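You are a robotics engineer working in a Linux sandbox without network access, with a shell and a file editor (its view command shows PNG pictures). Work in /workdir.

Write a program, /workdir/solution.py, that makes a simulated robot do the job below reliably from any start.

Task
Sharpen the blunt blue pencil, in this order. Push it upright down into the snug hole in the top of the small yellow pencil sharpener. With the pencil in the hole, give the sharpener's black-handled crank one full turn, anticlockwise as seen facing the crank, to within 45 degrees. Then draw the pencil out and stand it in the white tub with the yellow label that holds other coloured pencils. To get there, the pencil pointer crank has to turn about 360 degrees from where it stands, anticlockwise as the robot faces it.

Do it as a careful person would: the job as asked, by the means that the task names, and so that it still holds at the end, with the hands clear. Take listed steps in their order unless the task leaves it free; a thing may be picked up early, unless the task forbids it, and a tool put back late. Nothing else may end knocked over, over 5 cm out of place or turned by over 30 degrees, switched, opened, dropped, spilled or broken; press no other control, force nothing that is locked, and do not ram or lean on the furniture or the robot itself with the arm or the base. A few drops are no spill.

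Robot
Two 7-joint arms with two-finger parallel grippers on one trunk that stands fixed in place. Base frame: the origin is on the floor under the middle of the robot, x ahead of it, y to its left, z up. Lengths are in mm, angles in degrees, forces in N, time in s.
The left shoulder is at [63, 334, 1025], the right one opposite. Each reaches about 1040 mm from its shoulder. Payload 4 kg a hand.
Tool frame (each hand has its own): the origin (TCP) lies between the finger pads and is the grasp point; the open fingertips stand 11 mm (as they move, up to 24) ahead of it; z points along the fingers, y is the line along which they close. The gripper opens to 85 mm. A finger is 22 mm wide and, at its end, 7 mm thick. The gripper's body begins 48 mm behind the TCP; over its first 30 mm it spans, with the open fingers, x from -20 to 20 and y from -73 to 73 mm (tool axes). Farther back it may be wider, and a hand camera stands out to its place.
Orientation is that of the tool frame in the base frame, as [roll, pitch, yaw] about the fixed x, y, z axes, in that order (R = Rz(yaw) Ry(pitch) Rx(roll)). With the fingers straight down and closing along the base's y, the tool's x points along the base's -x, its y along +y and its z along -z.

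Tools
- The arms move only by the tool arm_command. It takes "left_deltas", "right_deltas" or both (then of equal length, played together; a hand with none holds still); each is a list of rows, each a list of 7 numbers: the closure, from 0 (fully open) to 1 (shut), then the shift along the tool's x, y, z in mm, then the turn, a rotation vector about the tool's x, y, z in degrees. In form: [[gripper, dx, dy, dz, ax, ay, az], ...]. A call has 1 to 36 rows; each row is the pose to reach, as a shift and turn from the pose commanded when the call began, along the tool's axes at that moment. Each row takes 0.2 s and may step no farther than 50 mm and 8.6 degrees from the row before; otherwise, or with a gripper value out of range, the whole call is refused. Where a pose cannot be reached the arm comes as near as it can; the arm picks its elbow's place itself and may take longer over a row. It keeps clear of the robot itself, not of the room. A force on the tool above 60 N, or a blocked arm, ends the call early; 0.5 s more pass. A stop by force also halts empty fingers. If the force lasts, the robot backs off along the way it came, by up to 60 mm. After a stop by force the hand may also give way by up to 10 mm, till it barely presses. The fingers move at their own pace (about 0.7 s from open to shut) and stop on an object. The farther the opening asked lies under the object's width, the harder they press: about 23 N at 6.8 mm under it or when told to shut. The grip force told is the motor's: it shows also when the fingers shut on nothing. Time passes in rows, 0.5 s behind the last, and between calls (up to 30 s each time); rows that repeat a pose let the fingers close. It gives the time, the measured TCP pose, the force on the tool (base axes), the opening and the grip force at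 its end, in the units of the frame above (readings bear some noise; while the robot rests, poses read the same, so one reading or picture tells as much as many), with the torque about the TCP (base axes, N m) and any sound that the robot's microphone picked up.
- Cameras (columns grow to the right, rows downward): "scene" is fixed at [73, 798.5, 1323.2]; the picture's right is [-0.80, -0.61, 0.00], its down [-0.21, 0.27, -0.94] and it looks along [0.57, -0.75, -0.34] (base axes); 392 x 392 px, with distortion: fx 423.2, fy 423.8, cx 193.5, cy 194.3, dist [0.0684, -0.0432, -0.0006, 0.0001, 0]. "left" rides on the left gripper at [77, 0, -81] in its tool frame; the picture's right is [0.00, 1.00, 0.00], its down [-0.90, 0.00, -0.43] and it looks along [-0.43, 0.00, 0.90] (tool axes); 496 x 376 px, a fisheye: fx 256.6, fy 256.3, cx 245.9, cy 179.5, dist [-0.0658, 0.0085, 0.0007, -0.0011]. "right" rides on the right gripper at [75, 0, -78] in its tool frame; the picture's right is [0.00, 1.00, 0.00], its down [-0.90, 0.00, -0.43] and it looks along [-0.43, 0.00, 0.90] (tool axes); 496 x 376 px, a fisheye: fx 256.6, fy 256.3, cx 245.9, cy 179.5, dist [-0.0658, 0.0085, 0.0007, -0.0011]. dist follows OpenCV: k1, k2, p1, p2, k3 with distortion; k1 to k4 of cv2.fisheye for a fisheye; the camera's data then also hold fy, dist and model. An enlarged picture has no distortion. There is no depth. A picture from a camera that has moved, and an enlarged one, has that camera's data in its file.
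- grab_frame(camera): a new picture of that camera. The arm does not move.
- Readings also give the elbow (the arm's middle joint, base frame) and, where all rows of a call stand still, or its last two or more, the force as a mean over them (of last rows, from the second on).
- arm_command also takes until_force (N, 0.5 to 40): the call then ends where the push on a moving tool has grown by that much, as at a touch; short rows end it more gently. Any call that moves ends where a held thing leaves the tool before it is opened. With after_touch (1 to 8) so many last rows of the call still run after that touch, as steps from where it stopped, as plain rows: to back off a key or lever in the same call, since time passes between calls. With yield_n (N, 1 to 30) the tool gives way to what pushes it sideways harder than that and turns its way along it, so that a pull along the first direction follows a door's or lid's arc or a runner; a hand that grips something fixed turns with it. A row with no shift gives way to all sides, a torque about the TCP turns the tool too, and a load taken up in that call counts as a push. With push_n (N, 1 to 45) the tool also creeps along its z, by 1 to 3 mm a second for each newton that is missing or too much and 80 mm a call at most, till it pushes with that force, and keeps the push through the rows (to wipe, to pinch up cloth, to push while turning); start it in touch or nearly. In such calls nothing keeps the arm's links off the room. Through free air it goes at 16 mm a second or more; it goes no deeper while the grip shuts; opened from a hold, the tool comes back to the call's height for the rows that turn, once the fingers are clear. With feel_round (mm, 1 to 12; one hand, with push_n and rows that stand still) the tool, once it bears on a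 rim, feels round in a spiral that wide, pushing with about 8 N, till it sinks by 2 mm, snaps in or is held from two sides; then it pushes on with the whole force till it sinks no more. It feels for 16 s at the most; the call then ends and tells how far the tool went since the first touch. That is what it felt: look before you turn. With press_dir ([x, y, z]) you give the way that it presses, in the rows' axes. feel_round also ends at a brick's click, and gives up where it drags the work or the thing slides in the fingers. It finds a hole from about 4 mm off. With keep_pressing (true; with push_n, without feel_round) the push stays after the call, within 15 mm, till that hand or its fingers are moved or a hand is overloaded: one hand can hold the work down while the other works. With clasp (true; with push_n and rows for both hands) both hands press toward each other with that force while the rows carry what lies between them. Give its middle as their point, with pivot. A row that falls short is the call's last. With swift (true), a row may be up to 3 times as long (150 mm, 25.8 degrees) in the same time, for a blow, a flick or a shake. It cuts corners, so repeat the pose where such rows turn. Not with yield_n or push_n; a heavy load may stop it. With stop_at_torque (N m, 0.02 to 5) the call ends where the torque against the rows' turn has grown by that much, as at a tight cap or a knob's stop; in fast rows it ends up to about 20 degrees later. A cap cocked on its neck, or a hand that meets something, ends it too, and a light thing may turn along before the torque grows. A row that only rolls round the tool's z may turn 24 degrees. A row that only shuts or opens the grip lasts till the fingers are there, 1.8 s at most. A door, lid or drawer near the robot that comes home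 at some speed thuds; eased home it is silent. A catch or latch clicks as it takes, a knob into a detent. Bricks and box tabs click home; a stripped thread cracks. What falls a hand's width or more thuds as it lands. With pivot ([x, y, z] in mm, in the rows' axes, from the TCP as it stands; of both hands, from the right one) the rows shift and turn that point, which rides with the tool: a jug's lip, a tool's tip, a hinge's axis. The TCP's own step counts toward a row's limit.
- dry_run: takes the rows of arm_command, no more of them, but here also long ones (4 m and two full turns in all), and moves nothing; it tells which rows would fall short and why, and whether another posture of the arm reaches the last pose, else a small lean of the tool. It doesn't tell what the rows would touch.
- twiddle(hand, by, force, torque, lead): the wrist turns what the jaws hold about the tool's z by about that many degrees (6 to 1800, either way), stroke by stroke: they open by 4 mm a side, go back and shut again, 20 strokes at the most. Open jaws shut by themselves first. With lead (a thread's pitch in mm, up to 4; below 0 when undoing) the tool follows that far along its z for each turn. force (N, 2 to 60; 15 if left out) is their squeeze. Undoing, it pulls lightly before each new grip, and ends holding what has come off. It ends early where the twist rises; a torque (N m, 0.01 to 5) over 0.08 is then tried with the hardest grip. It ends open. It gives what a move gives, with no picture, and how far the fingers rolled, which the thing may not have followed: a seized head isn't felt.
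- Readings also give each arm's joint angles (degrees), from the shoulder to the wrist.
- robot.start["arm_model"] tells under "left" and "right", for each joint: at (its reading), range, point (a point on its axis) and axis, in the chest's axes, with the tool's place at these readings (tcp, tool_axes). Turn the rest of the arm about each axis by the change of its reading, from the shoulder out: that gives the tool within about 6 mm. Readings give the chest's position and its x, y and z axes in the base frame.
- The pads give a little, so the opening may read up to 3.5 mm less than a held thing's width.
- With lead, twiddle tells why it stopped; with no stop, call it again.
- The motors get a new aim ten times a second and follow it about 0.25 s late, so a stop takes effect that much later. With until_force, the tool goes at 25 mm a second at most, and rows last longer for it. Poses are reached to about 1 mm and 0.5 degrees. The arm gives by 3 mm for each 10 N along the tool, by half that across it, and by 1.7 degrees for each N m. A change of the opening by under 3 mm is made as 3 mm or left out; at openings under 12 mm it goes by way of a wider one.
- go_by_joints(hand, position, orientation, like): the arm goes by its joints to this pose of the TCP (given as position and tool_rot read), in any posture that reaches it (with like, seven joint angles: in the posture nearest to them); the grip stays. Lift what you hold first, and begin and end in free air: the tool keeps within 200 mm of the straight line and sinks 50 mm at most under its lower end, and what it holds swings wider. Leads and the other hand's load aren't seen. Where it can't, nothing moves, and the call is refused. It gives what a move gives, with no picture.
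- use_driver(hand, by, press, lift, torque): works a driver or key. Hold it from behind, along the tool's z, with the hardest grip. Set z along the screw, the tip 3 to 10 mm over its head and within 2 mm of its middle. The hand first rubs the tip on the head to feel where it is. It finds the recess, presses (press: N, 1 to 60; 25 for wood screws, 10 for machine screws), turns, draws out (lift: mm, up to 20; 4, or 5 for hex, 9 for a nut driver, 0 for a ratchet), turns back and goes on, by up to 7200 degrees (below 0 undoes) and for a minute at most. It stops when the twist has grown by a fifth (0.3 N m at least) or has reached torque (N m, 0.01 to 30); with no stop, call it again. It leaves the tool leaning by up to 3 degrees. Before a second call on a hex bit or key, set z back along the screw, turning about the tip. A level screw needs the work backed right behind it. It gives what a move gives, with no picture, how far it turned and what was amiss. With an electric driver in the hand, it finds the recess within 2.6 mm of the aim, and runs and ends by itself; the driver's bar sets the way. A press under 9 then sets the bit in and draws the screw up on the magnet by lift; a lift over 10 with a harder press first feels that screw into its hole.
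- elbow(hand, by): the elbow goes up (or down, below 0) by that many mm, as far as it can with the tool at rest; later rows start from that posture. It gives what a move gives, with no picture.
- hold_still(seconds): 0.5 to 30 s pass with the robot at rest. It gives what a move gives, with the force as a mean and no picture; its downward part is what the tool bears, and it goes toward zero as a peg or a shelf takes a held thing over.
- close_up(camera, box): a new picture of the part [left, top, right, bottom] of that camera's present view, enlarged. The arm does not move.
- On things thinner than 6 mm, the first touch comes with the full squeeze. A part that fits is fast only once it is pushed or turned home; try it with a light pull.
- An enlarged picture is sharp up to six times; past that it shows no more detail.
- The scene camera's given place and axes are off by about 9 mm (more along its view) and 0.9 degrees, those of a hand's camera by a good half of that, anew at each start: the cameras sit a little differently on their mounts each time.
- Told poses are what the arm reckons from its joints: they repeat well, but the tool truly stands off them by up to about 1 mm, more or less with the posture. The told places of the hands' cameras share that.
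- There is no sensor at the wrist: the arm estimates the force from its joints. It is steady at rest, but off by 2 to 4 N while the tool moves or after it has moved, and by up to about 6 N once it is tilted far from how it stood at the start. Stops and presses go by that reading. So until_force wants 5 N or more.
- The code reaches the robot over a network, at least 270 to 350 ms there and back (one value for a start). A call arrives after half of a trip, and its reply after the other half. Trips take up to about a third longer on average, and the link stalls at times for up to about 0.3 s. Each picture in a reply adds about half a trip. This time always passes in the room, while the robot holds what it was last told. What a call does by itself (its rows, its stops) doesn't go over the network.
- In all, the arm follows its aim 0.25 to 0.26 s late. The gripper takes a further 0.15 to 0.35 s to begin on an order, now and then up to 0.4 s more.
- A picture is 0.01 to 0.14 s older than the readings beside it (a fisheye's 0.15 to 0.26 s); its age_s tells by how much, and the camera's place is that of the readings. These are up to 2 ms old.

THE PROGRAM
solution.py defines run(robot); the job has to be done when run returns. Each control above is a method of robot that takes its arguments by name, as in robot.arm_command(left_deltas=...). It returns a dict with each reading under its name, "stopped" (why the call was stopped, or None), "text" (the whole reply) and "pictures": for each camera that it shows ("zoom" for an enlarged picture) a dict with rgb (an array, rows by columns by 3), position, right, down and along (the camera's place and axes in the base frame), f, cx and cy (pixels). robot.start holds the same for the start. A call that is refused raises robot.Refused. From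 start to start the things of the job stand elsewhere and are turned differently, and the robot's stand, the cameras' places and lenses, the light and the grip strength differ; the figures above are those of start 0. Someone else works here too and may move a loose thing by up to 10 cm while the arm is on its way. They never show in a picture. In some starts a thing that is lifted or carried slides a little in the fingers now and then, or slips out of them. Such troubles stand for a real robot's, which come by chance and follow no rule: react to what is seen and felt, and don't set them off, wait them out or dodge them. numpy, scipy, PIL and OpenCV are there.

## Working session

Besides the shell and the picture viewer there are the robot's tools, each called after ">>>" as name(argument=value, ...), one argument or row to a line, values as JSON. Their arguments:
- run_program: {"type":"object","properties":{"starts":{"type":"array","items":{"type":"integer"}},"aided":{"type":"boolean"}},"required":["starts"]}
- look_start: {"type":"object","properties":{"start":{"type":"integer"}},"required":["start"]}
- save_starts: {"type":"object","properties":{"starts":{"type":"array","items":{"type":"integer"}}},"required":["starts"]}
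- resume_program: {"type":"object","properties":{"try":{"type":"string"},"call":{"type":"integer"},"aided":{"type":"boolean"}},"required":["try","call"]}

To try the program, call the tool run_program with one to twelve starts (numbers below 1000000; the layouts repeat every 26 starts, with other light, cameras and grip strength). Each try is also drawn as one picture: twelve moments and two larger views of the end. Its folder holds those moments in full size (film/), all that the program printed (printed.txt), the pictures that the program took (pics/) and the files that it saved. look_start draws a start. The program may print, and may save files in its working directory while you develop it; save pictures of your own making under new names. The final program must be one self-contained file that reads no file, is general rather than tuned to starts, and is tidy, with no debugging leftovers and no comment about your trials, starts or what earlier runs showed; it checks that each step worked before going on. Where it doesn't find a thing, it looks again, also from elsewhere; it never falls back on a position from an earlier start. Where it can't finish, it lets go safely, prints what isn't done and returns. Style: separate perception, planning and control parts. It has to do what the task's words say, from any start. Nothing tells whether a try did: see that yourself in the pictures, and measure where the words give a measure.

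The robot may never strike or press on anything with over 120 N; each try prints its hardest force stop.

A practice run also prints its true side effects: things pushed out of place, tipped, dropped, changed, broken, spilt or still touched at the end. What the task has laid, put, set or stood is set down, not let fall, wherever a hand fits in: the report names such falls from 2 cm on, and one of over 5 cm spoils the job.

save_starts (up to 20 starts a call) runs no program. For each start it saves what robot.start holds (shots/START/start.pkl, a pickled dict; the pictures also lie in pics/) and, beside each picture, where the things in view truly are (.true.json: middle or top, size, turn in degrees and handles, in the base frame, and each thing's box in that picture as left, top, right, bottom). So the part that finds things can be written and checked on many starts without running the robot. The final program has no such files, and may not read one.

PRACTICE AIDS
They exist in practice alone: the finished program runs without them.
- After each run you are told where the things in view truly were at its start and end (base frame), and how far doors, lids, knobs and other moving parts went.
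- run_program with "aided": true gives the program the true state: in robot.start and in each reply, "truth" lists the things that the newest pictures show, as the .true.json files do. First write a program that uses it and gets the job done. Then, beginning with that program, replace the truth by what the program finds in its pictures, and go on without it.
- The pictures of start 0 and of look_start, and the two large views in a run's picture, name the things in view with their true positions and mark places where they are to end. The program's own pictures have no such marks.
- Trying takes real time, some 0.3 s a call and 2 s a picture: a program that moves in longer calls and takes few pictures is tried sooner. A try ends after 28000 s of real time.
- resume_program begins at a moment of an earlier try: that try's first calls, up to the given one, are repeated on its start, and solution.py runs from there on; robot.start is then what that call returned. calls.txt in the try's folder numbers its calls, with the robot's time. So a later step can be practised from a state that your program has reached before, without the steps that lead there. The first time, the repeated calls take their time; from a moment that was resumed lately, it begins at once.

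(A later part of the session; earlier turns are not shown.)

```bash
cd /workdir && cat dev/p_find.py
```

```text
Spot = namedtuple("Spot", "score at")              # a score from 1 on is a find
Sighting = namedtuple("Sighting", "eye a b")
Crank = namedtuple("Crank", "hub axis angle")      # the axis points at whoever faces the crank
Tub = namedtuple("Tub", "mouth taken blue")        # the headings in which pencils lean; how many of them show blue


def is_blue(rgb):
    return rgb[..., 2] - rgb[..., :2].max(axis=-1) > 0.14 * rgb[..., 2] + 4


def is_black(rgb):
    return (rgb[..., 0] < 125) & (rgb[..., 0] - rgb[..., 2] < 12 + 0.2 * rgb[..., 0]) & (rgb.max(axis=-1) > 0)


def is_pale(rgb):
    return (rgb.min(axis=-1) > 0.66 * rgb.max(axis=-1)) & (rgb.max(axis=-1) > 50)


def is_coloured(rgb):
    """Whether a colour stands out from the picture's usual one."""
    shares = rgb / (rgb.sum(axis=-1, keepdims=True) + 1)
    return (np.linalg.norm(shares - np.median(shares, axis=(0, 1)), axis=-1) > 0.1) & (rgb.max(axis=-1) > 35)


def plane_grid(view, height, pitch):
    """Points on a level plane around the spot under the camera."""
    reach = min(1.3 * (view.eye[2] - height), 520.0)
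    x, y = np.meshgrid(*[np.arange(-reach, reach, pitch) + view.eye[k] for k in (0, 1)], indexing="ij")
    return np.dstack([x, y, np.full_like(x, height)])


def polar_grid(centre, radii, count):
    spokes = np.array([level(h) for h in np.arange(count) * 360 / count])
    return centre + spokes[:, None] * np.asarray(radii)[None, :, None]


def seen_at(image, offset):
    """For each pixel, the image's value that far from it."""
    shift = np.array([[1, 0, -offset[1]], [0, 1, -offset[0]]])
    return cv2.warpAffine(image, shift, image.shape[::-1])


def rim_votes(image, radius, step):
    """For each pixel, how much of a circle around it is brighter inside than outside: from -1 to 1."""
    slope_x, slope_y = np.gradient(np.log(cv2.GaussianBlur(image, (0, 0), 1.0) + 30) / step)
    votes = []
    for x, y, _ in map(level, range(0, 360, 10)):
        fall = np.clip(-slope_x * x - slope_y * y, -1, 1) - np.clip(abs(slope_x * y - slope_y * x) - 1, 0, 1) / 2
        votes.append(seen_at(fall, (radius * x, radius * y)))
    return np.mean(votes, axis=0)


def ring_votes(rgb, radius, gap):
    """For each pixel, how much of a circle around it is a white line, brighter than what lies to both sides."""
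    blue, pale = np.log(cv2.GaussianBlur(rgb[..., 2], (0, 0), 0.7) + 30), is_pale(rgb).astype(np.float32)
    votes = []
    for spoke in map(level, range(0, 360, 8)):
        inside, on, outside = (seen_at(blue, r * spoke) for r in (radius - gap, radius, radius + gap))
        votes.append(np.clip((on - np.maximum(inside, outside)) / 0.06, -0.5, 1) * seen_at(pale, radius * spoke))
    return np.mean(votes, axis=0)


def share_within(mask, radius):
    size = 2 * int(radius) + 1
    disc = cv2.getStructuringElement(cv2.MORPH_ELLIPSE, (size, size)).astype(np.float32)
    return cv2.filter2D(mask.astype(np.float32), -1, disc / disc.sum())


def spot_turret(view, table):
    """The best match for a pale disc with a dark hole, at the height of the sharpener's top."""
    grid = plane_grid(view, table + TURRET_HEIGHT, 1.0)
    rgb = view.colours(grid)
    hole, disc = -rim_votes(rgb[..., 2], HOLE_RADIUS, 0.1), rim_votes(rgb[..., 2], TURRET_RADIUS, 0.04)
    score = np.maximum(hole, 0) * cv2.dilate(disc, np.ones((5, 5))) * share_within(is_pale(rgb), 20)
    return Spot(score.max() / 0.5, grid.reshape(-1, 3)[score.argmax()])


def spot_tub(view, table):
    """The best match for a white rim around a pale inside, at the height of the tub's mouth."""
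    pitch = 1.5
    grid = plane_grid(view, table + TUB_HEIGHT, pitch)
    rgb = view.colours(grid)
    radius = (TUB_RADIUS - TUB_WALL / 2) / pitch
    score = ring_votes(rgb, radius, 6 / pitch) * share_within(is_pale(rgb), 0.9 * radius)
    return Spot(score.max() / 0.25, grid.reshape(-1, 3)[score.argmax()])


def best_spot(spot, views, table):
    """Where the best of the views spots the thing; None if none of them does."""
    best = max((spot(view, table) for view in views), key=lambda found: found.score)
    DBG('spot', spot.__name__, best.score, best.at)  # DBG
    return best.at if best.score >= 1 else None


def fit_circle(view, centre, radius, slack, bright_inside):
    """The centre of a level circular edge near the guess, at the guess's height; None if there is no such edge."""
    for reach in (slack, radius / 8 + 0.5):
        radii = np.linspace(radius - reach, radius + reach, 61)
        grid = polar_grid(centre, radii, 90)
        blue = cv2.GaussianBlur(view.colours(grid)[..., 2], (0, 0), sigmaX=1.5, sigmaY=0.1)
        fall = np.gradient(blue, axis=1) * (-1 if bright_inside else 1)
        edge = grid[np.arange(90), np.argmax(fall, axis=1), :2]

        def off(c):
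            return np.linalg.norm(edge - c[:2], axis=1) - c[2]
        fit = least_squares(lambda c: np.r_[off(c), c[2] - radius], [*centre[:2], radius], loss="soft_l1", f_scale=0.3).x
        fit = least_squares(off, fit, loss="cauchy", f_scale=0.1 + radius / 100).x
        centre = np.array([fit[0], fit[1], centre[2]])
    on_circle = np.mean(np.abs(off(fit)) < 0.25 + radius / 50)
    DBG('circle', centre, fit[2], on_circle)  # DBG
    return centre if on_circle > 0.55 and abs(fit[2] / radius - 1) < 0.12 else None


def find_hole(view, guess):
    """The middle of the sharpener's hole as this view shows it, at the height of the guess."""
    disc = fit_circle(view, guess, TURRET_RADIUS, 9.0, True)
    return fit_circle(view, guess, HOLE_RADIUS, 4.5, False) if disc is None else disc


def meeting_point(eyes, targets):
    """The point nearest to the rays from the eyes through the targets."""
    across = [np.eye(3) - np.outer(d, d) for d in unit(np.array(targets) - eyes)]
    return np.linalg.solve(sum(across), sum(A @ eye for A, eye in zip(across, eyes)))


def hole_from(views, guess):
    """The hole's mouth, from views from different sides; None unless two of them show it."""
    seen = [(view.eye, find_hole(view, guess)) for view in views]
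    seen = [(eye, hole) for eye, hole in seen if hole is not None]
    return meeting_point(*map(np.array, zip(*seen))) if len(seen) > 1 else None


def sight_rod(view, guess, width, belongs, slack):
    """Finds a rod within `slack` of the guess. Gives the ends of its middle line, at about the guess's distance."""
    along = unit(guess.b - guess.a)
    across = unit(np.cross(along, guess.a - view.eye))
    s, t = np.arange(0, np.linalg.norm(guess.b - guess.a), 0.5), np.arange(-slack - width, slack + width, 0.1)
    mask = belongs(view.colours(guess.a + s[:, None, None] * along + t[None, :, None] * across))
    mask = cv2.morphologyEx(mask.astype(np.uint8), cv2.MORPH_CLOSE, np.ones((1, 11)))
    flips = np.diff(np.pad(mask.astype(int), ((0, 0), (1, 1))), axis=1)
    (row, first), (_, last) = np.nonzero(flips == 1), np.nonzero(flips == -1)
    fits = np.abs((last - first) * 0.1 / width - 1) < 0.3
    x, y = s[row[fits]], (t[first[fits]] + t[last[fits] - 1]) / 2
    if len(x) < 40:
        return None
    picks = np.linspace(0, len(x) - 1, 24).astype(int)
    lines = [np.polyfit(x[[i, j]], y[[i, j]], 1) for i, j in combinations(picks, 2) if x[j] - x[i] > 8]
    for _ in range(2):
        line = max(lines, key=lambda c: np.sum(np.abs(np.polyval(c, x) - y) < 0.45), default=[0, np.inf])
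        good = np.abs(np.polyval(line, x) - y) < 0.45
        if good.sum() < 40:
            return None
        lines = [np.polyfit(x[good], y[good], 1)]
    line = lines[0]
    on_line = mask[np.arange(len(s)), np.clip(np.searchsorted(t, np.polyval(line, s)), 0, len(t) - 1)] > 0
    seen = s[on_line & (s > x[good].min() - 4) & (s < x[good].max() + 4)]
    DBG('rod', good.sum(), len(x), line.round(3), seen.min(), seen.max(), np.median((last-first)[fits][good])*.1)  # DBG
    return Sighting(view.eye, *[guess.a + e * along + np.polyval(line, e) * across for e in (seen.min(), seen.max())])


def rod_from(sightings, width):
    """The rod that sightings from different sides agree on; each end is the farthest out that one of them saw."""
    normals = np.array([unit(np.cross(s.a - s.eye, s.b - s.eye)) for s in sightings])
    along = np.linalg.svd(normals)[2][-1]
    along *= np.sign(along @ (sightings[0].b - sightings[0].a))
    base = np.linalg.lstsq(np.vstack([normals, along]), [n @ s.eye for n, s in zip(normals, sightings)]
                           + [along @ sightings[0].a], rcond=None)[0]

    def station(eye, point, inward):
        ray = unit(point - eye)
        end_face = width / 2 * abs(ray @ along) / np.linalg.norm(np.cross(ray, along))
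        return (meeting_point(np.array([base, eye]), [base + along, point]) - base) @ along + inward * end_face
    return Rod(base + along * min(station(s.eye, s.a, 1) for s in sightings),
               base + along * max(station(s.eye, s.b, -1) for s in sightings))


def handle_point(crank, angle, out=np.mean(HANDLE_SPAN)):
    """The point of the handle's axis that lies `out` from the turret's axis, at a crank angle counted from the top."""
    return crank.hub + out * crank.axis + CRANK_RADIUS * turn(crank.axis, angle) @ UP


def find_crank(views, hole):
    """The crank's axis and angle, from views of its black handle from different sides."""
    hub = hole - AXLE_UNDER_TOP * UP
    guesses = [Crank(hub, -level(heading), angle) for heading in range(-60, 61, 3) for angle in range(-180, 180, 6)]
    outs = np.linspace(HANDLE_SPAN[0] + 6, HANDLE_SPAN[1] - 6, 6)
    axes = np.array([crank.axis for crank in guesses])[:, None]
    cores = np.array([handle_point(crank, crank.angle, 0) for crank in guesses])[:, None] + outs[:, None] * axes
    score = 0
    for view in views:
        across = unit(np.cross(axes, cores - view.eye))
        for offset, weight in ((-16, -1), (-8, 1), (0, 1), (8, 1), (16, -1)):
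            score = score + weight * is_black(view.colours(cores + offset * across)).mean(axis=1)
    rough = guesses[np.argmax(score)]
    DBG('crank rough', rough.angle, score.max())  # DBG
    guess = Rod(*[handle_point(rough, rough.angle, out) for out in HANDLE_SPAN])
    sightings = [s for s in (sight_rod(view, guess, HANDLE_WIDTH, is_black, 10.0) for view in views) if s]
    normals = [unit(np.cross(s.a - s.eye, s.b - s.eye)) for s in sightings]
    if not any(abs(m @ n) < 0.97 for m, n in combinations(normals, 2)):
        return None

    def misfit(x):
        crank = Crank(hub, -level(x[0]), x[1])
        return [n @ (handle_point(crank, x[1], out) - s.eye) for n, s in zip(normals, sightings) for out in HANDLE_SPAN]
    fit = least_squares(misfit, [heading_of(-rough.axis), rough.angle], loss="soft_l1")
    DBG('crank', fit.x, fit.fun)  # DBG
    return Crank(hub, -level(fit.x[0]), fit.x[1]) if np.abs(fit.fun).max() < 4 else None


def find_lying_pencil(views, table):
    """A thin blue streak of the pencil's length on the table; None if there is none."""
    for view in views:
        grid = plane_grid(view, table + PENCIL_WIDTH / 2, 1.0)
        _, labels, stats, _ = cv2.connectedComponentsWithStats(is_blue(view.colours(grid)).astype(np.uint8))
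        for k in np.flatnonzero(stats[1:, cv2.CC_STAT_AREA] > 300) + 1:
            points = grid[labels == k]
            middle = points.mean(axis=0)
            along, across, _ = np.linalg.svd(points - middle, full_matrices=False)[2]
            low, high = np.percentile((points - middle) @ along, [0.3, 99.7])
            if abs((high - low) / PENCIL_LENGTH - 1) < 0.15 and np.std((points - middle) @ across) < 3.6:
                middle = middle + (low + high) / 2 * along
                return Rod(middle - PENCIL_LENGTH / 2 * along, middle + PENCIL_LENGTH / 2 * along)
    return None


def pinched_pencil(view, pose, expected):
    """The pencil in tool axes, by the end that lies on the camera's side; None if too little juts out at the other."""
    stub = in_room(Rod(np.array([14, 0, PINCH]), np.array([130, 0, PINCH])), pose)
    seen = sight_rod(view, stub, PENCIL_WIDTH, is_blue, 8.0)
    top = max(end[0] for end in in_tool(Rod(seen.a, seen.b) if seen else expected, pose))
    pencil = Rod(np.array([top - PENCIL_LENGTH, 0, PINCH]), np.array([top, 0, PINCH]))
    return pencil if top < PENCIL_LENGTH - 75 else None


def find_standing_pencil(views, hole):
    """What juts out of the hole of the pencil; None if it does not stand there."""
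    guess = Rod(hole + 4 * UP, hole + PENCIL_LENGTH * UP)
    sightings = [sight_rod(view, guess, PENCIL_WIDTH, is_blue, 25.0) for view in views]
    rod = rod_from(sightings, PENCIL_WIDTH) if all(sightings) else None
    return rod if rod and np.linalg.norm(rod.a - hole) < 25 else None


def find_tub(view, guess):
    """The tub's mouth and the pencils in it, from right above; None if that is no tub with pencils."""
    mouth = fit_circle(view, guess, TUB_RADIUS, 8.0, True)
    if mouth is None:
        return None
    rgb = view.colours(polar_grid(mouth, np.arange(30.0, TUB_RADIUS - 7), 120))
    taken, blue = (3.0 * np.flatnonzero(mask.mean(axis=1) > 0.35) for mask in (is_coloured(rgb), is_blue(rgb)))
    DBG('tub', mouth, taken, blue)  # DBG
    return Tub(mouth, taken, len(blue)) if 0 < len(taken) < 70 else None


def anchored(view, hole):
    """The view, shifted so that it shows the sharpener's hole just where that is known to be."""
    seen = find_hole(view, hole)
    if seen is None:
        return None
    view.eye = view.eye + hole - seen
    return view
```

```bash
cd /workdir && cat dev/p_kin.py dev/p_plan.py
```

```text
# ---------------------------------------------------------------- planning

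class Kinematics:
    """One arm's joint model, to tell which poses it reaches and in what posture."""

    def __init__(self, start, side):
        model = start["arm_model"][side]
        origin, axes = np.array(start["chest position"]), np.array(start["chest axes"])
        self.at = np.array(model["at"])
        self.axes = unit(np.array(model["axis"]) @ axes)
        self.points = origin + np.array(model["point"]) @ axes
        self.low, self.high = np.array(model["range"]).T
        self.tool = Pose(origin + np.array(model["tcp"]) @ axes,
                         Rotation.from_matrix((np.array(model["tool_axes"]) @ axes).T).as_matrix())
        self.shoulder = self.points[1]
        self.wrist_to_tcp = np.linalg.norm(self.tool.p - self.points[5])
        self.span = np.linalg.norm(self.points[3] - self.shoulder) + np.linalg.norm(self.points[5] - self.points[3])

    def forward(self, joints):
        """The tool's pose and its Jacobian (mm and radians per radian)."""
        steps = Rotation.from_rotvec(self.axes * np.radians(joints - self.at)[:, None]).as_matrix()
        R, t, axes, points = np.eye(3), np.zeros(3), [], []
        for step, axis, point in zip(steps, self.axes, self.points):
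            axes.append(R @ axis)
            points.append(R @ point + t)
            R, t = R @ step, t + R @ (point - step @ point)
        pose = Pose(R @ self.tool.p + t, R @ self.tool.R)
        return pose, np.hstack([np.cross(axes, pose.p - np.array(points)), axes]).T

    def spare_reach(self, pose):
        return self.span - np.linalg.norm(pose.p - self.wrist_to_tcp * pose.R[:, 2] - self.shoulder)

    def suits(self, pose):
        """Whether the arm is neither stretched out nor folded up."""
        return 8 < self.spare_reach(pose) < 0.54 * self.span

    def drawn_in(self, pose):
        """The pose, moved level toward the shoulder until it is in reach."""
        for _ in range(100):
            if self.spare_reach(pose) > 15:
                break
            pose = shifted(pose, -3 * level(self.bearing(pose.p)))
        return pose

    def bearing(self, point):
        return heading_of(point - self.shoulder)

    def solve(self, pose, seed):
        """Joint angles for the pose, near the seed and with the elbow up; None if there are none."""
        joints, scale = np.array(seed, float), np.repeat([1 / 300, 1.0], 3)
        for k in range(60):
            now, jacobian = self.forward(joints)
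            error = scale * np.r_[pose.p - now.p, Rotation.from_matrix(pose.R @ now.R.T).as_rotvec()]
            if k > 8 and np.linalg.norm(error) < 0.004:
                return joints
            J = jacobian * scale[:, None]
            inverse = J.T @ np.linalg.inv(J @ J.T + 0.002 * np.eye(6))
            wish = np.zeros(7)
            wish[2] = -0.4 * np.radians(joints[2]) * (k < 25)
            step = np.degrees(inverse @ (error - J @ wish) + wish)
            joints = np.clip(joints + step / max(1.0, np.abs(step).max() / 25), self.low + 4, self.high - 4)
        return None

    def posture(self, pose, now):
        """The posture for a pose that keeps off the joints' ends and asks the least motion."""
        if self.spare_reach(pose) < 0:
            return None
        swing = wrap(self.bearing(backed(pose, self.wrist_to_tcp).p) - self.bearing(self.points[5]))
        first = self.at[0] + np.sign(self.axes[0][2]) * swing
        seeds = [now] + [[first, 40, 0, 80, 0, pitch, roll] for pitch in (60, -60) for roll in (-120, 0, 120)]
        found = [q for q in (self.solve(pose, seed) for seed in seeds) if q is not None]

        def cost(q):
            cramped = np.maximum(0, 50 - np.minimum(q - self.low, self.high - q))[[4, 6]].sum()
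            return np.abs(q - now).sum() + 8 * cramped + 4 * abs(q[2]) + 10 * max(0, -q[1])
        return min(found, key=cost, default=None)


Solid = namedtuple("Solid", "a b radius")          # a cylinder with flat ends
Station = namedtuple("Station", "angle pose gripped")


class Scene:
    """What is known of the things on the table."""

    def __init__(self):
        self.table = self.hole = self.crank = self.tub = None
        self.standing = None                       # the pencil, while it stands in the hole

    def solids(self, but=()):
        found = {}
        if self.hole is not None:
            foot = self.hole - TURRET_HEIGHT * UP
            found["sharpener"] = [Solid(foot, self.hole, TURRET_RADIUS),
                                  Solid(foot, foot + BODY_HEIGHT * UP, BODY_RADIUS)]
        if self.crank:
            ends = [handle_point(self.crank, self.crank.angle, out) for out in HANDLE_SPAN]
            found["handle"] = [Solid(*ends, HANDLE_WIDTH / 2)]
        if self.standing:
            found["pencil"] = [Solid(*self.standing, PENCIL_WIDTH / 2)]
        if self.tub:
            mouth = self.tub.mouth
            found["tub"] = [Solid(mouth - TUB_HEIGHT * UP, mouth, TUB_RADIUS)]
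            found["tub"] += [Solid(mouth + 48 * level(h), mouth + 62 * level(h) + 60 * UP, 3) for h in self.tub.taken]
        return [solid for name, solids in found.items() if name not in but for solid in solids]

    def clearance(self, poses, width, but=(), held=None):
        """The least distance of the hand at these poses, and of a pencil it holds, from the table and the things."""
        outline = np.vstack([hand_outline(width), *(np.linspace(*held, 18) if held else [])])
        points = np.vstack([pose.p + outline @ pose.R.T for pose in poses])
        least = 100.0 if "table" in but or self.table is None else min(100.0, points[:, 2].min() - self.table)
        for a, b, radius in self.solids(but):
            length, along = np.linalg.norm(b - a), unit(b - a)
            station = (points - a) @ along
            aside = np.sqrt(np.maximum(((points - a) ** 2).sum(axis=1) - station ** 2, 0)) - radius
            beyond = abs(station - length / 2) - length / 2
            gaps = np.hypot(np.maximum(aside, 0), np.maximum(beyond, 0)) + np.minimum(np.maximum(aside, beyond), 0)
            least = min(least, gaps.min())
        return least


def hand_outline(width):
    """Points on the outside of the fingers, the hand and its camera, in tool axes."""
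    half, knuckle = width / 2, max(width / 2 + 30, 58)
    stations = [FINGERTIP, -13, -30, -48, -78, -90, -250]
    sizes = [(11, half + 7), (11, half + 10), (14, half + 28), (20, knuckle), (22, knuckle), (42, 45), (42, 42)]
    points = list(product((50, 75, 100), (-25, 0, 25), (-62, -85, -110)))
    for z in [*np.arange(FINGERTIP, -100, -8), *range(-110, -250, -20)]:
        x, y = (np.interp(-z, -np.array(stations), size) for size in zip(*sizes))
        points += product((-x, 0, x), np.linspace(-y, y, 7) if z < -30 else (-y, -half, half, y), [z])
    return np.array(points)


def cheapest(options, what):
    """The plan with the least cost, of (cost, plan) pairs."""
    if not options:
        raise Trouble(f"no clear way was found {what}")
    DBG('plan', what, len(options), min(o[0] for o in options))  # DBG
    return min(options, key=lambda option: option[0])[1]


def survey_poses(arm):
    """High poses over this arm's side of the table, with the camera turned differently in each."""
    side = arm.outward
    return [Pose(np.array([x, side * y, z], float), hand_axes(side * heading, tilt, side * roll))
            for x, y, z, heading, tilt, roll in ((540, 260, 1080, 0, 0, 180), (580, 240, 1080, 0, 15, 90),
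                                                 (620, 340, 1040, -45, 45, 0), (620, 220, 1060, 0, 25, 0))]


def search_poses(arm):
    """Poses that show this arm's side of the table from above, part by part."""
    side = arm.outward
    return [Pose(np.array([x, side * y, 1130.0]), hand_axes(side * heading, 32))
            for x, y, heading in ((560, 330, 0), (560, 130, -20), (500, -20, -35), (560, 520, 15), (700, 330, 0))]


def rest_pose(arm):
    return Pose(np.array([520.0, arm.outward * 380, 1130.0]), hand_axes(0, 25))


def plan_view(arm, scene, target, heading, elevation, distance):
    """A pose from which the camera looks at the target about as asked."""
    dip = np.degrees(np.arcsin(-arm.camera.R[0, 2]))
    for aside, steeper, farther in sorted(product((0, 8, -8, 16, -16), (0, 6, 12, -6, -12), (0, 30, 60)),
                                          key=lambda c: abs(c[0]) + abs(c[1]) + c[2] / 5):
        R = hand_axes(heading + aside, 90 - elevation - steeper + dip)
        pose = Pose(target - R @ ((distance + farther) * arm.camera.R[:, 2] + arm.camera.p), R)
        if arm.model.suits(pose) and scene.clearance([pose], FULL_OPENING) > 30:
            return pose
    raise Trouble("no place was found to look from")


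def plan_pick(arms, scene, rod):
    """The arm and pose to pinch the lying pencil, with the camera toward the end that is to be on top."""
    options = []
    for arm, (tip, top), grip, lean in product(arms, (rod, rod[::-1]), (105, 85, 125, 145), range(-15, 16, 3)):
        along = unit(top - tip)
        R = turn(along, lean) @ hand_axes(heading_of(along), 0)
        pose = backed(Pose(tip + grip * along, R), PINCH)
        if not arm.model.suits(backed(pose, 12)):
            continue
        room = scene.clearance([pose, backed(pose, 60)], 22, but=["table"])
        far_end = np.linalg.norm(tip - scene.hole) > np.linalg.norm(top - scene.hole)
        if room > 1:
            cost = 3 * abs(lean) + abs(grip - 105) / 10 + 20 * far_end + 30 * (arm.side == "right") - 3 * min(room, 12)
            options.append((cost, (arm, pose)))
    return cheapest(options, "to pick up the pencil")


def upright_at(foot, held, R):
    """The pose, turned as little as may be from R, that holds the pencil upright with its lower end at the foot."""
    R = turn_between(R @ unit(held.b - held.a), UP) @ R
    return Pose(foot - R @ held.a, R)


def plan_insertion(arm, scene, held):
    """The tool axes with which a level hand brings the pencil down into the hole."""
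    options = []
    for heading in range(30, 101, 8):
        poses = [upright_at(scene.hole + rise * UP, held, hand_axes(-arm.outward * heading, 90))
                 for rise in (30, -HOLE_DEPTH)]
        poses.append(backed(poses[-1], 70))
        room = scene.clearance(poses, 30)
        if room > 4 and all(map(arm.model.suits, poses)):
            options.append((abs(heading - 62) / 4 - min(room, 20), poses[0].R))
    return cheapest(options, "to put the pencil in the hole")


def crank_stations(crank, sweep, roll, tilt, out):
    """The hand's way round, with the hand rolled about the crank's axis by a fixed angle.

    Across the top and the bottom, loose fingers push the handle. Along the sides they have to grip it, and as it
    rolls on a pad there, the hand goes farther than the handle does.
    """
    spin = turn(crank.axis, roll)
    R, stations = spin @ hand_axes(heading_of(-crank.axis), tilt), []
    for angle in crank.angle + np.linspace(0, sweep, int(abs(sweep) / 5) + 2):
        phase = np.radians(wrap(angle - roll))
        side = np.clip(abs(phase), np.pi / 4, 3 * np.pi / 4)
        height = CRANK_RADIUS * np.cos(side) + HANDLE_WIDTH / 2 * (np.pi / 2 - side)
        offset = CRANK_RADIUS * np.sin(phase) * np.cross(crank.axis, UP) + height * UP
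        pose = backed(Pose(crank.hub + out * crank.axis + spin @ offset, R), 5)
        stations.append(Station(angle, pose, side == abs(phase)))
    return stations


def plan_cranking(arms, scene, sweep):
    """The arm and the stations that take the handle round by the sweep."""
    options = []
    for arm, roll, tilt, out in product(arms, (0, 15, -15, 30, -30), (50, 40), (90, 102)):
        stations = crank_stations(scene.crank, sweep, roll, tilt, out)
        poses = [station.pose for station in stations[::3]]
        if not all(map(arm.model.suits, poses + [backed(poses[0], 60)])):
            continue
        room = scene.clearance(poses, LOOSE_GRIP, but=["handle"])
        if room > 2:
            cost = (50 - tilt) / 10 + abs(roll) / 10 + (out - 90) / 10 + 4 * (arm.side == "left") - min(room, 14)
            options.append((cost, (arm, stations)))
    return cheapest(options, "to turn the crank")


def plan_top_grip(arm, rod):
    """The pose that takes the standing pencil just under its top, from aslant above."""
    along = unit(rod.b - rod.a)
    R = turn_between(UP, along) @ hand_axes(arm.model.bearing(rod.b), 30)
    return backed(Pose(rod.b - 15 * along, R), 9)


def plan_standing(arm, scene, held):
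    """The upright pose with the pencil's foot on the tub's floor, and the turn that leans it toward free rim."""
    tub, options = scene.tub, []
    floor, bearing = tub.mouth - (TUB_HEIGHT - TUB_FLOOR) * UP, arm.model.bearing(tub.mouth)
    for heading, aside in product(range(0, 360, 6), (0, 35, -35, 70, -70)):
        free = np.abs(wrap(tub.taken - heading)).min()
        if free < 30:
            continue
        foot, lean = floor - 8 * level(heading), turn(level(heading + 90), 22)
        upright = upright_at(foot, held, hand_axes(bearing + aside, 30))
        leaning = swung(upright, lean, foot)
        poses = [upright, between(upright, leaning, 0.5), leaning, backed(leaning, 50)]
        if not all(map(arm.model.suits, poses + [shifted(upright, 190 * UP)])):
            continue
        room = scene.clearance(poses, 22)
        if room > 3:
            away = max(0, abs(wrap(heading - bearing - 180)) - 60)
            options.append((away / 4 + abs(aside) / 15 - min(free, 55) / 2 - 2 * min(room, 12), (upright, lean)))
    return cheapest(options, "to stand the pencil in the tub")


def routes(model, start, joints, goal, posture):
    """Ways from one pose to another, with the hand turning as its joints would: straight, in arcs, by the joints."""
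    shares = np.linspace(0, 1, 13)[1:-1]
    by_joints = [model.forward(joints + t * (posture - joints))[0] for t in shares]
    for rise in (0, 60, 130):
        yield [model.drawn_in(Pose(between(start, goal, t).p + rise * np.sin(np.pi * t) ** 0.5 * UP, pose.R))
               for t, pose in zip(shares, by_joints)] + [goal]
    yield by_joints + [goal]


def eased(poses, pace):
    """Rows along the poses that start and end gently, at most `pace` mm apart."""
    lengths = [max(np.linalg.norm(b.p - a.p) / pace, angle_of(a.R.T @ b.R) / min(8.0, pace / 3), 1e-6)
               for a, b in zip(poses, poses[1:])]
    marks = np.r_[0, np.cumsum(lengths)]
    count = int(np.ceil(marks[-1])) + 3
    speed = np.minimum(np.minimum(np.arange(1, count + 1), np.arange(count, 0, -1)), 4)
    rows = []
    for s in np.cumsum(speed) / speed.sum() * marks[-1]:
        k = min(np.searchsorted(marks, s), len(lengths)) - 1
        rows.append(between(poses[k], poses[k + 1], (s - marks[k]) / lengths[k]))
    return rows + [poses[-1]]
```

```bash
cd /workdir && cat dev/p_ctl.py dev/dbg.py; cat show.sh
```

```text
# ---------------------------------------------------------------- control

class Arm:
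    """Motion, grip and camera of one hand."""

    def __init__(self, robot, side, scene):
        self.robot, self.side, self.scene = robot, side, scene
        self.outward = 1.0 if side == "left" else -1.0
        self.model = Kinematics(robot.start, side)
        self.reading = robot.start
        self.aim = self.pose
        self.closure = 0.0
        self.held = None                           # the pencil in tool axes, while this hand holds it
        self.mount = np.zeros(6)
        self.lens = robot.start["pictures"][side]
        told = View(self.lens)
        self.camera = Pose(self.aim.R.T @ (told.eye - self.aim.p), self.aim.R.T @ told.R)

    @property
    def pose(self):
        R = Rotation.from_euler("xyz", self.reading[self.side + "_tool_rot"], degrees=True).as_matrix()
        return Pose(np.array(self.reading[self.side + "_position"], float), R)

    @property
    def width(self):
        return self.reading[self.side + "_width"]

    @property
    def joints(self):
        return np.array(self.reading[self.side + "_joint angles"], float)

    def grips(self, width):
        return self.closure == 1 and abs(self.width - width) < 3.5

    def rows(self, poses):
        rows = []
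        for pose in poses:
            spin = Rotation.from_matrix(self.aim.R.T @ pose.R).as_rotvec(degrees=True)
            rows.append([float(x) for x in (self.closure, *(self.aim.R.T @ (pose.p - self.aim.p)), *spin)])
        return {self.side + "_deltas": rows}

    def settle(self):
        self.reading = self.robot.hold_still(seconds=0.5)
        self.aim = self.pose

    def follow(self, poses, **options):
        """Plays the poses as rows. True if the hand got to the last one."""
        for first in range(0, len(poses), MAX_ROWS):
            part = poses[first:first + MAX_ROWS]
            self.reading = self.robot.arm_command(**self.rows(part), **options)
            self.aim = part[-1]
            if self.reading["stopped"] or "short" in self.reading["text"]:
                DBG('stop', self.side, self.reading["stopped"] or self.reading["text"][:300], self.pose.p, self.reading[self.side + '_contact_force'])  # DBG
                self.settle()
                return False
        return True

    def can_follow(self, poses):
        text = self.robot.dry_run(**self.rows(poses))["text"]
        DBG('dry', self.side, text[:300], self.joints) if "fall short" in text else 0  # DBG
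        return "fall short" not in text

    def move(self, *poses, pace=35.0):
        if not self.follow(eased([self.aim, *poses], pace)):
            raise Trouble(f"the {self.side} hand was stopped on its way")
        if np.linalg.norm(self.pose.p - self.aim.p) > 2.5:
            DBG('rebase', self.pose.p - self.aim.p)  # DBG
            self.settle()

    def touch(self, direction, distance, force=6.0, step=2.0):
        """Creeps along the direction until the hand meets something. True if it did."""
        steps = np.linspace(0, distance, int(distance / step) + 2)[1:]
        return not self.follow([shifted(self.aim, s * direction) for s in steps], until_force=force)

    def travel(self, goal, then=()):
        """A long move through free air, into a posture from which the arm can go on through the poses `then`."""
        joints = self.joints
        posture = self.model.posture(goal, joints)
        if posture is None:
            raise Trouble(f"the {self.side} hand cannot reach a pose")

        def room(poses):
            return self.scene.clearance(poses, self.width, held=self.held)
        needed = min(25.0, room([self.aim, goal]) - 5)
        ways = list(routes(self.model, self.aim, joints, goal, posture))
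        for way in ways:
            if room(way) >= needed and self.can_follow([*way, *then]):
                return self.move(*way, pace=20.0 if self.held else 35.0)
        if room(ways[-1]) < needed:
            raise Trouble(f"the {self.side} hand has no clear way")
        self.go_by_joints(goal, posture)

    def go_by_joints(self, goal, posture):
        DBG('JOINTS', self.side, self.joints, posture)  # DBG
        self.robot.go_by_joints(hand=self.side, position=goal.p.tolist(), like=posture.tolist(),
                                orientation=Rotation.from_matrix(goal.R).as_euler("xyz", degrees=True).tolist())
        self.settle()

    def park(self):
        """Goes out of the other arm's way and brings the elbow back up."""
        if np.linalg.norm(self.aim.p - rest_pose(self).p) > 10:
            self.travel(rest_pose(self))
        if abs(self.joints[2]) > 25:
            self.go_by_joints(self.aim, self.model.posture(self.aim, self.joints))

    def open_to(self, width):
        self.closure = 1.0 - width / FULL_OPENING
        self.follow([self.aim])

    def lift(self, height, pace=20.0):
        self.move(self.model.drawn_in(shifted(self.aim, height * UP)), pace=pace)

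    def let_go(self):
        """Opens a little, backs off along the fingers and opens fully."""
        if self.closure == 1:
            self.open_to(max(22.0, self.width + 14))
        self.held = None
        self.follow(eased([self.aim, self.model.drawn_in(backed(self.aim, 65))], 12.0))
        self.open_to(FULL_OPENING)

    def check_hold(self):
        if not self.grips(PENCIL_WIDTH):
            raise Trouble("the pencil slipped out of the fingers")

    def look(self):
        return View(self.robot.grab_frame(camera=self.side)["pictures"][self.side], self.mount)

    def look_closely(self, target, radius):
        """An enlarged view of what lies within the radius of the target."""
        pose = self.pose
        axes = dict(zip(("right", "down", "along"), (pose.R @ self.camera.R).T))
        view = View({**self.lens, **axes, "position": pose.p + pose.R @ self.camera.p}, self.mount)
        half = np.clip(view.focus[0] * radius / np.linalg.norm(target - view.eye), 36, 150)
        middle = np.clip(view.pixels(target), half, np.array(view.rgb.shape[1::-1]) - 1 - half)
        box = [int(round(x)) for x in (*(middle - half), *(middle + half))]
        return View(self.robot.close_up(camera=self.side, box=box)["pictures"]["zoom"], self.mount)

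    def face(self, target, heading, elevation, distance):
        self.travel(plan_view(self, self.scene, target, heading, elevation, distance))




_T = {}
def DBG(*a):
    with np.printoptions(suppress=True, precision=2, linewidth=250):
        print('  %5.1f' % _T.get('clock', 0), *[round(float(x), 2) if isinstance(x, (float, np.floating)) else x for x in a])
def TRUTH(what, *a):
    key = {'tub': 'pencil tub', 'hole': 'pencil pointer hole', 'crank': 'pencil pointer crank'}.get(what, 'blunt pencil')
    t = _T.get(key, {})
    DBG(what.upper(), *a, '| true', {k: t[k] for k in ('centre', 'top', 'now', 'tilt', 'foot_top_z') if k in t})
def WRAP(robot):
    class W:
        start = robot.start; Refused = robot.Refused
        def __getattr__(s, n):
            def f(**k):
                r = getattr(robot, n)(**k)
                if 'clock' in r: _T['clock'] = r['clock']
                for t in r.get('truth', []):
                    if t['name'] != 'blunt pencil' or t['centre'][0] < 880: _T[t['name']] = t
                return r
            return f
    return W()
#!/bin/bash
# show.sh dir [pattern]
grep -v "circle\| rod \| spot \| tub \[\|rough\|crank \[\| plan " $1/printed.txt | sed -e "s/array//g; s/stopped in row.*as far along as the tool got/touch/; s/'//g" | cut -c1-210
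```

```bash
cd /workdir && cat dev/p_job.py
```

```text
class Job:
    """The steps of the job. Each one checks its outcome and raises Trouble if that is not as meant."""

    def __init__(self, robot):
        self.scene = Scene()
        self.left, self.right = self.arms = [Arm(robot, side, self.scene) for side in ("left", "right")]
        self.lying = None                          # where the pencil was last seen on the table
        self.taken_at = None                       # the hand's pose as it took the pencil
        self.bound_for_tub = False                 # whether the right hand holds the pencil by its top
        self.turned = 0.0                          # by the crank
        self.blue_in_tub = None                    # how much blue the tub showed without the pencil
        self.done = False

    @property
    def sharpened(self):
        return abs(self.turned - 360) < 25

    def other(self, arm):
        return self.left if arm is self.right else self.right

    def carry_on(self):
        """Looks how things stand and does what is left of the job."""
        if self.scene.table is None:
            self.survey()
        if not self.bound_for_tub:
            if self.pencil_is_in_tub():
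                self.done = True
                return
            self.sharpen()
            self.draw_out()
        self.stand_in_tub()
        self.done = self.pencil_is_in_tub()
        if not self.done:
            raise Trouble("the pencil is not seen in the tub")

    def sharpen(self):
        """Ends with the pencil standing in the hole and the crank turned."""
        self.inspect_sharpener()
        if not self.scene.standing:
            self.insert(self.pick_up())
            self.inspect_sharpener()
        if self.scene.standing and not self.sharpened:
            self.inspect_tub()
            self.turn_crank()
            self.inspect_sharpener()
        if not self.scene.standing:
            raise Trouble("the pencil does not stand in the hole")
        if not self.sharpened:
            raise Trouble(f"the crank has turned by {self.turned:.0f} degrees")

    # ------------------------------------------------------------ looking

    def survey(self):
        """Calibrates both cameras on the table's marks and finds the things roughly."""
        views, heights = [], []
        for arm in self.arms:
            seen = []
            for pose in survey_poses(arm):
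                arm.travel(pose)
                seen.append(arm.look())
            arm.mount, height = calibrate(seen)
            views += [View(view.picture, arm.mount) for view in seen]
            heights.append(height)
            arm.park()
        if np.ptp(heights) > 10:
            raise Trouble("the cameras disagree on the table's height")
        scene = self.scene
        scene.table = np.mean(heights)
        scene.hole, mouth = (best_spot(spot, views, scene.table) for spot in (spot_turret, spot_tub))
        scene.tub = None if mouth is None else Tub(mouth, np.arange(0, 360, 20), 0)
        self.lying = find_lying_pencil(views, scene.table)

    def search(self, find, what, arms):
        """Looks over the table part by part until `find` makes something of a view."""
        for arm in arms:
            self.other(arm).park()
            for pose in search_poses(arm):
                arm.travel(pose)
                found = find([arm.look()], self.scene.table)
                if found is not None:
                    return found
        raise Trouble(f"{what} was not found")

    def inspect_tub(self):
        """Brings the right camera straight above the tub, following it if it has moved."""
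        arm, scene = self.right, self.scene
        mouth = scene.tub.mouth if scene.tub else None
        for _ in range(4):
            if mouth is None:
                mouth = self.search(partial(best_spot, spot_tub), "the tub", [arm])
            arm.face(mouth, arm.model.bearing(mouth), 86, 350)
            expected, mouth = mouth, best_spot(spot_tub, [arm.look()], scene.table)
            if mouth is not None and np.linalg.norm(mouth - expected) < 15:
                tub, mouth = find_tub(arm.look_closely(mouth, 85), mouth), None
                if tub:
                    scene.tub = tub
                    TRUTH('tub', tub.mouth)  # DBG
                    return
        raise Trouble("the tub was not made out")

    def tub_has_stayed(self):
        mouth = best_spot(spot_tub, [self.right.look()], self.scene.table)
        return mouth is not None and np.linalg.norm(mouth - self.scene.tub.mouth) < 10

    def pencil_is_in_tub(self):
        self.inspect_tub()
        if not self.sharpened:
            self.blue_in_tub = self.scene.tub.blue
        return self.scene.tub.blue > self.blue_in_tub

    def inspect_sharpener(self):
        """Sights the hole, the crank and the pencil, if that stands in the hole, from three sides."""
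        arm, scene = self.right, self.scene
        if scene.hole is None:
            scene.hole = self.search(partial(best_spot, spot_turret), "the sharpener", [arm, self.left])
            self.left.park()
        low, high = [], []
        for heading, elevation, distance in ((20, 84, 340), (100, 48, 310), (46, 58, 310)):
            arm.face(scene.hole, heading, elevation, distance)
            low.append(arm.look_closely(scene.hole - [35, 0, 25], 105))
            if elevation < 70:
                high.append(arm.look_closely(scene.hole + 60 * UP, 110))
        if not scene.crank:
            scene.hole = hole_from(low, scene.hole)
            if scene.hole is None:
                raise Trouble("the sharpener's hole was not made out")
        TRUTH('hole', scene.hole)  # DBG
        scene.standing = find_standing_pencil(high, scene.hole)
        TRUTH('standing', scene.standing)  # DBG
        crank = find_crank(low, scene.hole)
        if crank is None:
            raise Trouble("the crank was not made out")
        if scene.crank:
            self.turned += wrap(crank.angle - scene.crank.angle)
        scene.crank = crank
        TRUTH('crank', crank.angle, self.turned)  # DBG

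    def sight_held_pencil(self, arm, sides):
        """The pencil that hangs over the hole, measured against the hole by the other hand's camera."""
        hole, watcher = self.scene.hole, self.other(arm)
        expected = in_room(arm.held, arm.pose)
        along = unit(expected.b - expected.a)
        guess = Rod(expected.a - 25 * along, expected.a + ((arm.pose.p - expected.a) @ along - 25) * along)
        sightings = []
        for heading, elevation in sides:
            watcher.face(hole, -watcher.outward * heading, elevation, 300)
            view = anchored(watcher.look_closely(hole + 35 * UP, 75), hole)
            sightings.append(view and sight_rod(view, guess, PENCIL_WIDTH, is_blue, 25.0))
        if not all(sightings):
            raise Trouble("the pencil was not made out over the hole")
        tip, above = rod_from(sightings, PENCIL_WIDTH)
        TRUTH('held', tip - hole, unit(above - tip), tip - expected.a)  # DBG
        return Rod(tip, tip + PENCIL_LENGTH * unit(above - tip))

    # ------------------------------------------------------------ handling

    def pick_up(self):
        """Takes the pencil off the table, following it if it has moved. Gives the arm that holds it."""
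        scene, rod, self.lying = self.scene, self.lying, None
        for _ in range(6):
            rod = rod or self.search(find_lying_pencil, "the pencil", self.arms)
            arm, pose = plan_pick(self.arms, scene, rod)
            DBG('pick', arm.side, pose.p, pose.R[:, 2])  # DBG
            if np.linalg.norm(self.other(arm).aim.p - pose.p) < 330:
                self.other(arm).park()
            arm.travel(arm.model.drawn_in(shifted(pose, 120 * UP)), then=[backed(pose, 12), pose])
            rod = find_lying_pencil([arm.look()], scene.table)
            TRUTH('lying', rod)  # DBG
            if rod:
                _, nearer = plan_pick([arm], scene, rod)
                alike = np.linalg.norm(nearer.p - pose.p) < 30 and angle_of(nearer.R.T @ pose.R) < 20
                if alike and self.pinch(arm, nearer, rod):
                    return arm
        raise Trouble("the pencil could not be picked up")

    def pinch(self, arm, pose, rod):
        """Feels for the table, shuts the fingers and lifts. True if they hold the pencil."""
        arm.open_to(22)
        arm.move(arm.model.drawn_in(backed(pose, 50)), backed(pose, 12), pace=20.0)
        if arm.touch(pose.R[:, 2], 22, step=1.5):
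            DBG('touch', arm.pose.p, pose.p)  # DBG
            arm.move(backed(arm.aim, 0.8 - 7 * np.linalg.norm(pose.R[:2, 2])))
            arm.open_to(0)
        DBG('width', arm.width)  # DBG
        arm.held = pinched_pencil(arm.look(), arm.pose, rod) if arm.grips(PENCIL_WIDTH) else None
        DBG('pinched', arm.held)  # DBG
        if not arm.held:
            arm.let_go()
            return False
        self.taken_at = arm.aim
        arm.lift(30, pace=12.0)
        arm.lift(100)
        arm.check_hold()
        return True

    def insert(self, arm):
        scene = self.scene
        hover = upright_at(scene.hole + 32 * UP, arm.held, plan_insertion(arm, scene, arm.held))
        deep = shifted(hover, -(32 + HOLE_DEPTH) * UP)
        arm.travel(backed(hover, 130), then=[hover, deep, backed(deep, 70)])
        arm.move(hover, pace=15.0)
        sides = [(46, 56), (100, 48)]
        for _ in range(8):
            arm.check_hold()
            rod = self.sight_held_pencil(arm, sides)
            sides.reverse()
            arm.held = in_tool(rod, arm.aim)
            off, slant = rod.a - scene.hole, unit(rod.b - rod.a)
            if np.linalg.norm(off[:2]) < 1.1 and np.linalg.norm(slant[:2]) < 0.02 and self.push_home(arm, off[2]):
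                scene.standing = in_room(arm.held, arm.pose)
                arm.let_go()
                arm.park()
                return
            arm.move(upright_at(scene.hole + 18 * UP, arm.held, arm.aim.R), pace=6.0)
        raise Trouble("the pencil did not go into the hole")

    def push_home(self, arm, height):
        """Lowers the pencil from that height over the hole. True if it went in; else it is lifted again."""
        start, depth = arm.aim, -height
        for force in (6.0, 9.0):
            if depth < HOLE_DEPTH - 5:
                arm.touch(-UP, HOLE_DEPTH + 8 - depth, force)
                arm.check_hold()
                depth = start.p[2] - arm.pose.p[2] - height
                TRUTH('depth', depth)  # DBG
        if depth < HOLE_DEPTH / 2:
            arm.move(start, pace=8.0)
        return depth >= HOLE_DEPTH / 2

    def turn_crank(self):
        scene = self.scene
        arm, stations = plan_cranking(self.arms, scene, 362 - self.turned)
        first = stations[0].pose
        DBG('cranking', arm.side, first.p, first.R[:, 2])  # DBG
        if arm is self.left:
            self.right.park()
        arm.travel(backed(first, 70), then=[station.pose for station in stations[::6]])
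        arm.open_to(42)
        arm.move(backed(first, 38))
        if arm.touch(first.R[:, 2], 38, force=8.0, step=4.0):
            raise Trouble("the hand met something on its way to the handle")
        self.grip_handle(arm)
        for gripped, leg in groupby(stations[1:], key=lambda station: station.gripped):
            if gripped:
                self.grip_handle(arm)
            else:
                arm.open_to(LOOSE_GRIP)
            leg = list(leg)
            arrived = arm.follow([station.pose for station in leg], until_force=30.0)
            angle = min(leg, key=lambda station: np.linalg.norm(station.pose.p - arm.aim.p)).angle
            self.turned += angle - scene.crank.angle
            scene.crank = scene.crank._replace(angle=angle)
            DBG('crank', self.turned, arm.width, arm.reading[arm.side + '_contact_force'], arm.pose.p - arm.aim.p)  # DBG
            if not arrived:
                raise Trouble("the crank resisted")
        arm.let_go()
        if arm is self.left:
            arm.park()

    @staticmethod
    def grip_handle(arm):
        arm.open_to(0)
        if not arm.grips(HANDLE_WIDTH):
            raise Trouble("the fingers are not on the crank's handle")

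    def draw_out(self):
        arm, rod = self.right, self.scene.standing
        along = unit(rod.b - rod.a)
        pose = plan_top_grip(arm, rod)
        arm.travel(backed(pose, 65), then=[pose, shifted(pose, 110 * along)])
        arm.open_to(40)
        arm.move(pose, pace=12.0)
        arm.open_to(0)
        DBG('width', arm.width)  # DBG
        if not arm.grips(PENCIL_WIDTH):
            raise Trouble("the fingers missed the pencil's top")
        arm.held, self.taken_at = in_tool(Rod(rod.b - PENCIL_LENGTH * along, rod.b), pose), pose
        if arm.touch(along, HOLE_DEPTH + 12, force=15.0, step=4.0):
            raise Trouble("the pencil did not come out of the hole")
        self.scene.standing, self.bound_for_tub = None, True
        arm.lift(58, pace=15.0)
        arm.check_hold()

    def stand_in_tub(self):
        """Lowers the pencil upright until it meets the tub's floor, leans it almost onto the rim and lets go."""
        arm = self.right
        self.inspect_tub()
        arm.check_hold()
        upright, lean = plan_standing(arm, self.scene, arm.held)
        foot = in_room(arm.held, upright).a
        leaning = swung(upright, lean, foot)
        DBG('standing', foot, lean @ UP, upright.R[:, 2])  # DBG
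        arm.travel(shifted(upright, 185 * UP), then=[upright, leaning])
        if arm.touch(-UP, 95, force=7.0, step=5.0) or not self.tub_has_stayed():
            raise Trouble("the pencil did not get into the tub's mouth")
        met = arm.touch(-UP, 70, force=7.0, step=5.0) or arm.touch(-UP, 45)
        arm.check_hold()
        early = arm.pose.p[2] - upright.p[2]
        TRUTH('floor', met, early)  # DBG
        if not met or early > 35 or not self.tub_has_stayed():
            raise Trouble("the pencil did not reach the tub's floor")
        arm.move(shifted(leaning, (early + 1.5) * UP), pace=6.0)
        self.bound_for_tub = False
        arm.let_go()

    def free_hands(self, for_good):
        """Opens and parks the hands. A held pencil is put back, unless it is bound for the tub and tries are left."""
        for arm in self.arms:
            arm.settle()
            if arm.held and arm.grips(PENCIL_WIDTH) and not self.scene.standing:
                arm.lift(np.clip(self.scene.table + 190 - in_room(arm.held, arm.aim).a[2], 0, 190))
                if self.bound_for_tub and not for_good:
                    return
                arm.travel(arm.model.drawn_in(shifted(self.taken_at, 120 * UP)))
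                arm.lift(-65)
                arm.touch(unit(self.taken_at.p - arm.aim.p), 65)
            if arm.closure > 0:
                arm.let_go()
        self.bound_for_tub = False
        for arm in self.arms:
            arm.park()


def run(robot):
    robot = WRAP(robot)  # DBG
    job = Job(robot)
    for tries_left in reversed(range(8)):
        for step in (job.carry_on, partial(job.free_hands, for_good=not tries_left)):
            try:
                step()
            except (Trouble, robot.Refused, np.linalg.LinAlgError) as trouble:
                print(f"Trouble: {trouble}")
        if job.done:
            print("The pencil is sharpened and stands in the tub.")
            return
    print("Not done: " + ("" if job.sharpened else "sharpening the pencil and ") + "standing the pencil in the tub.")
```

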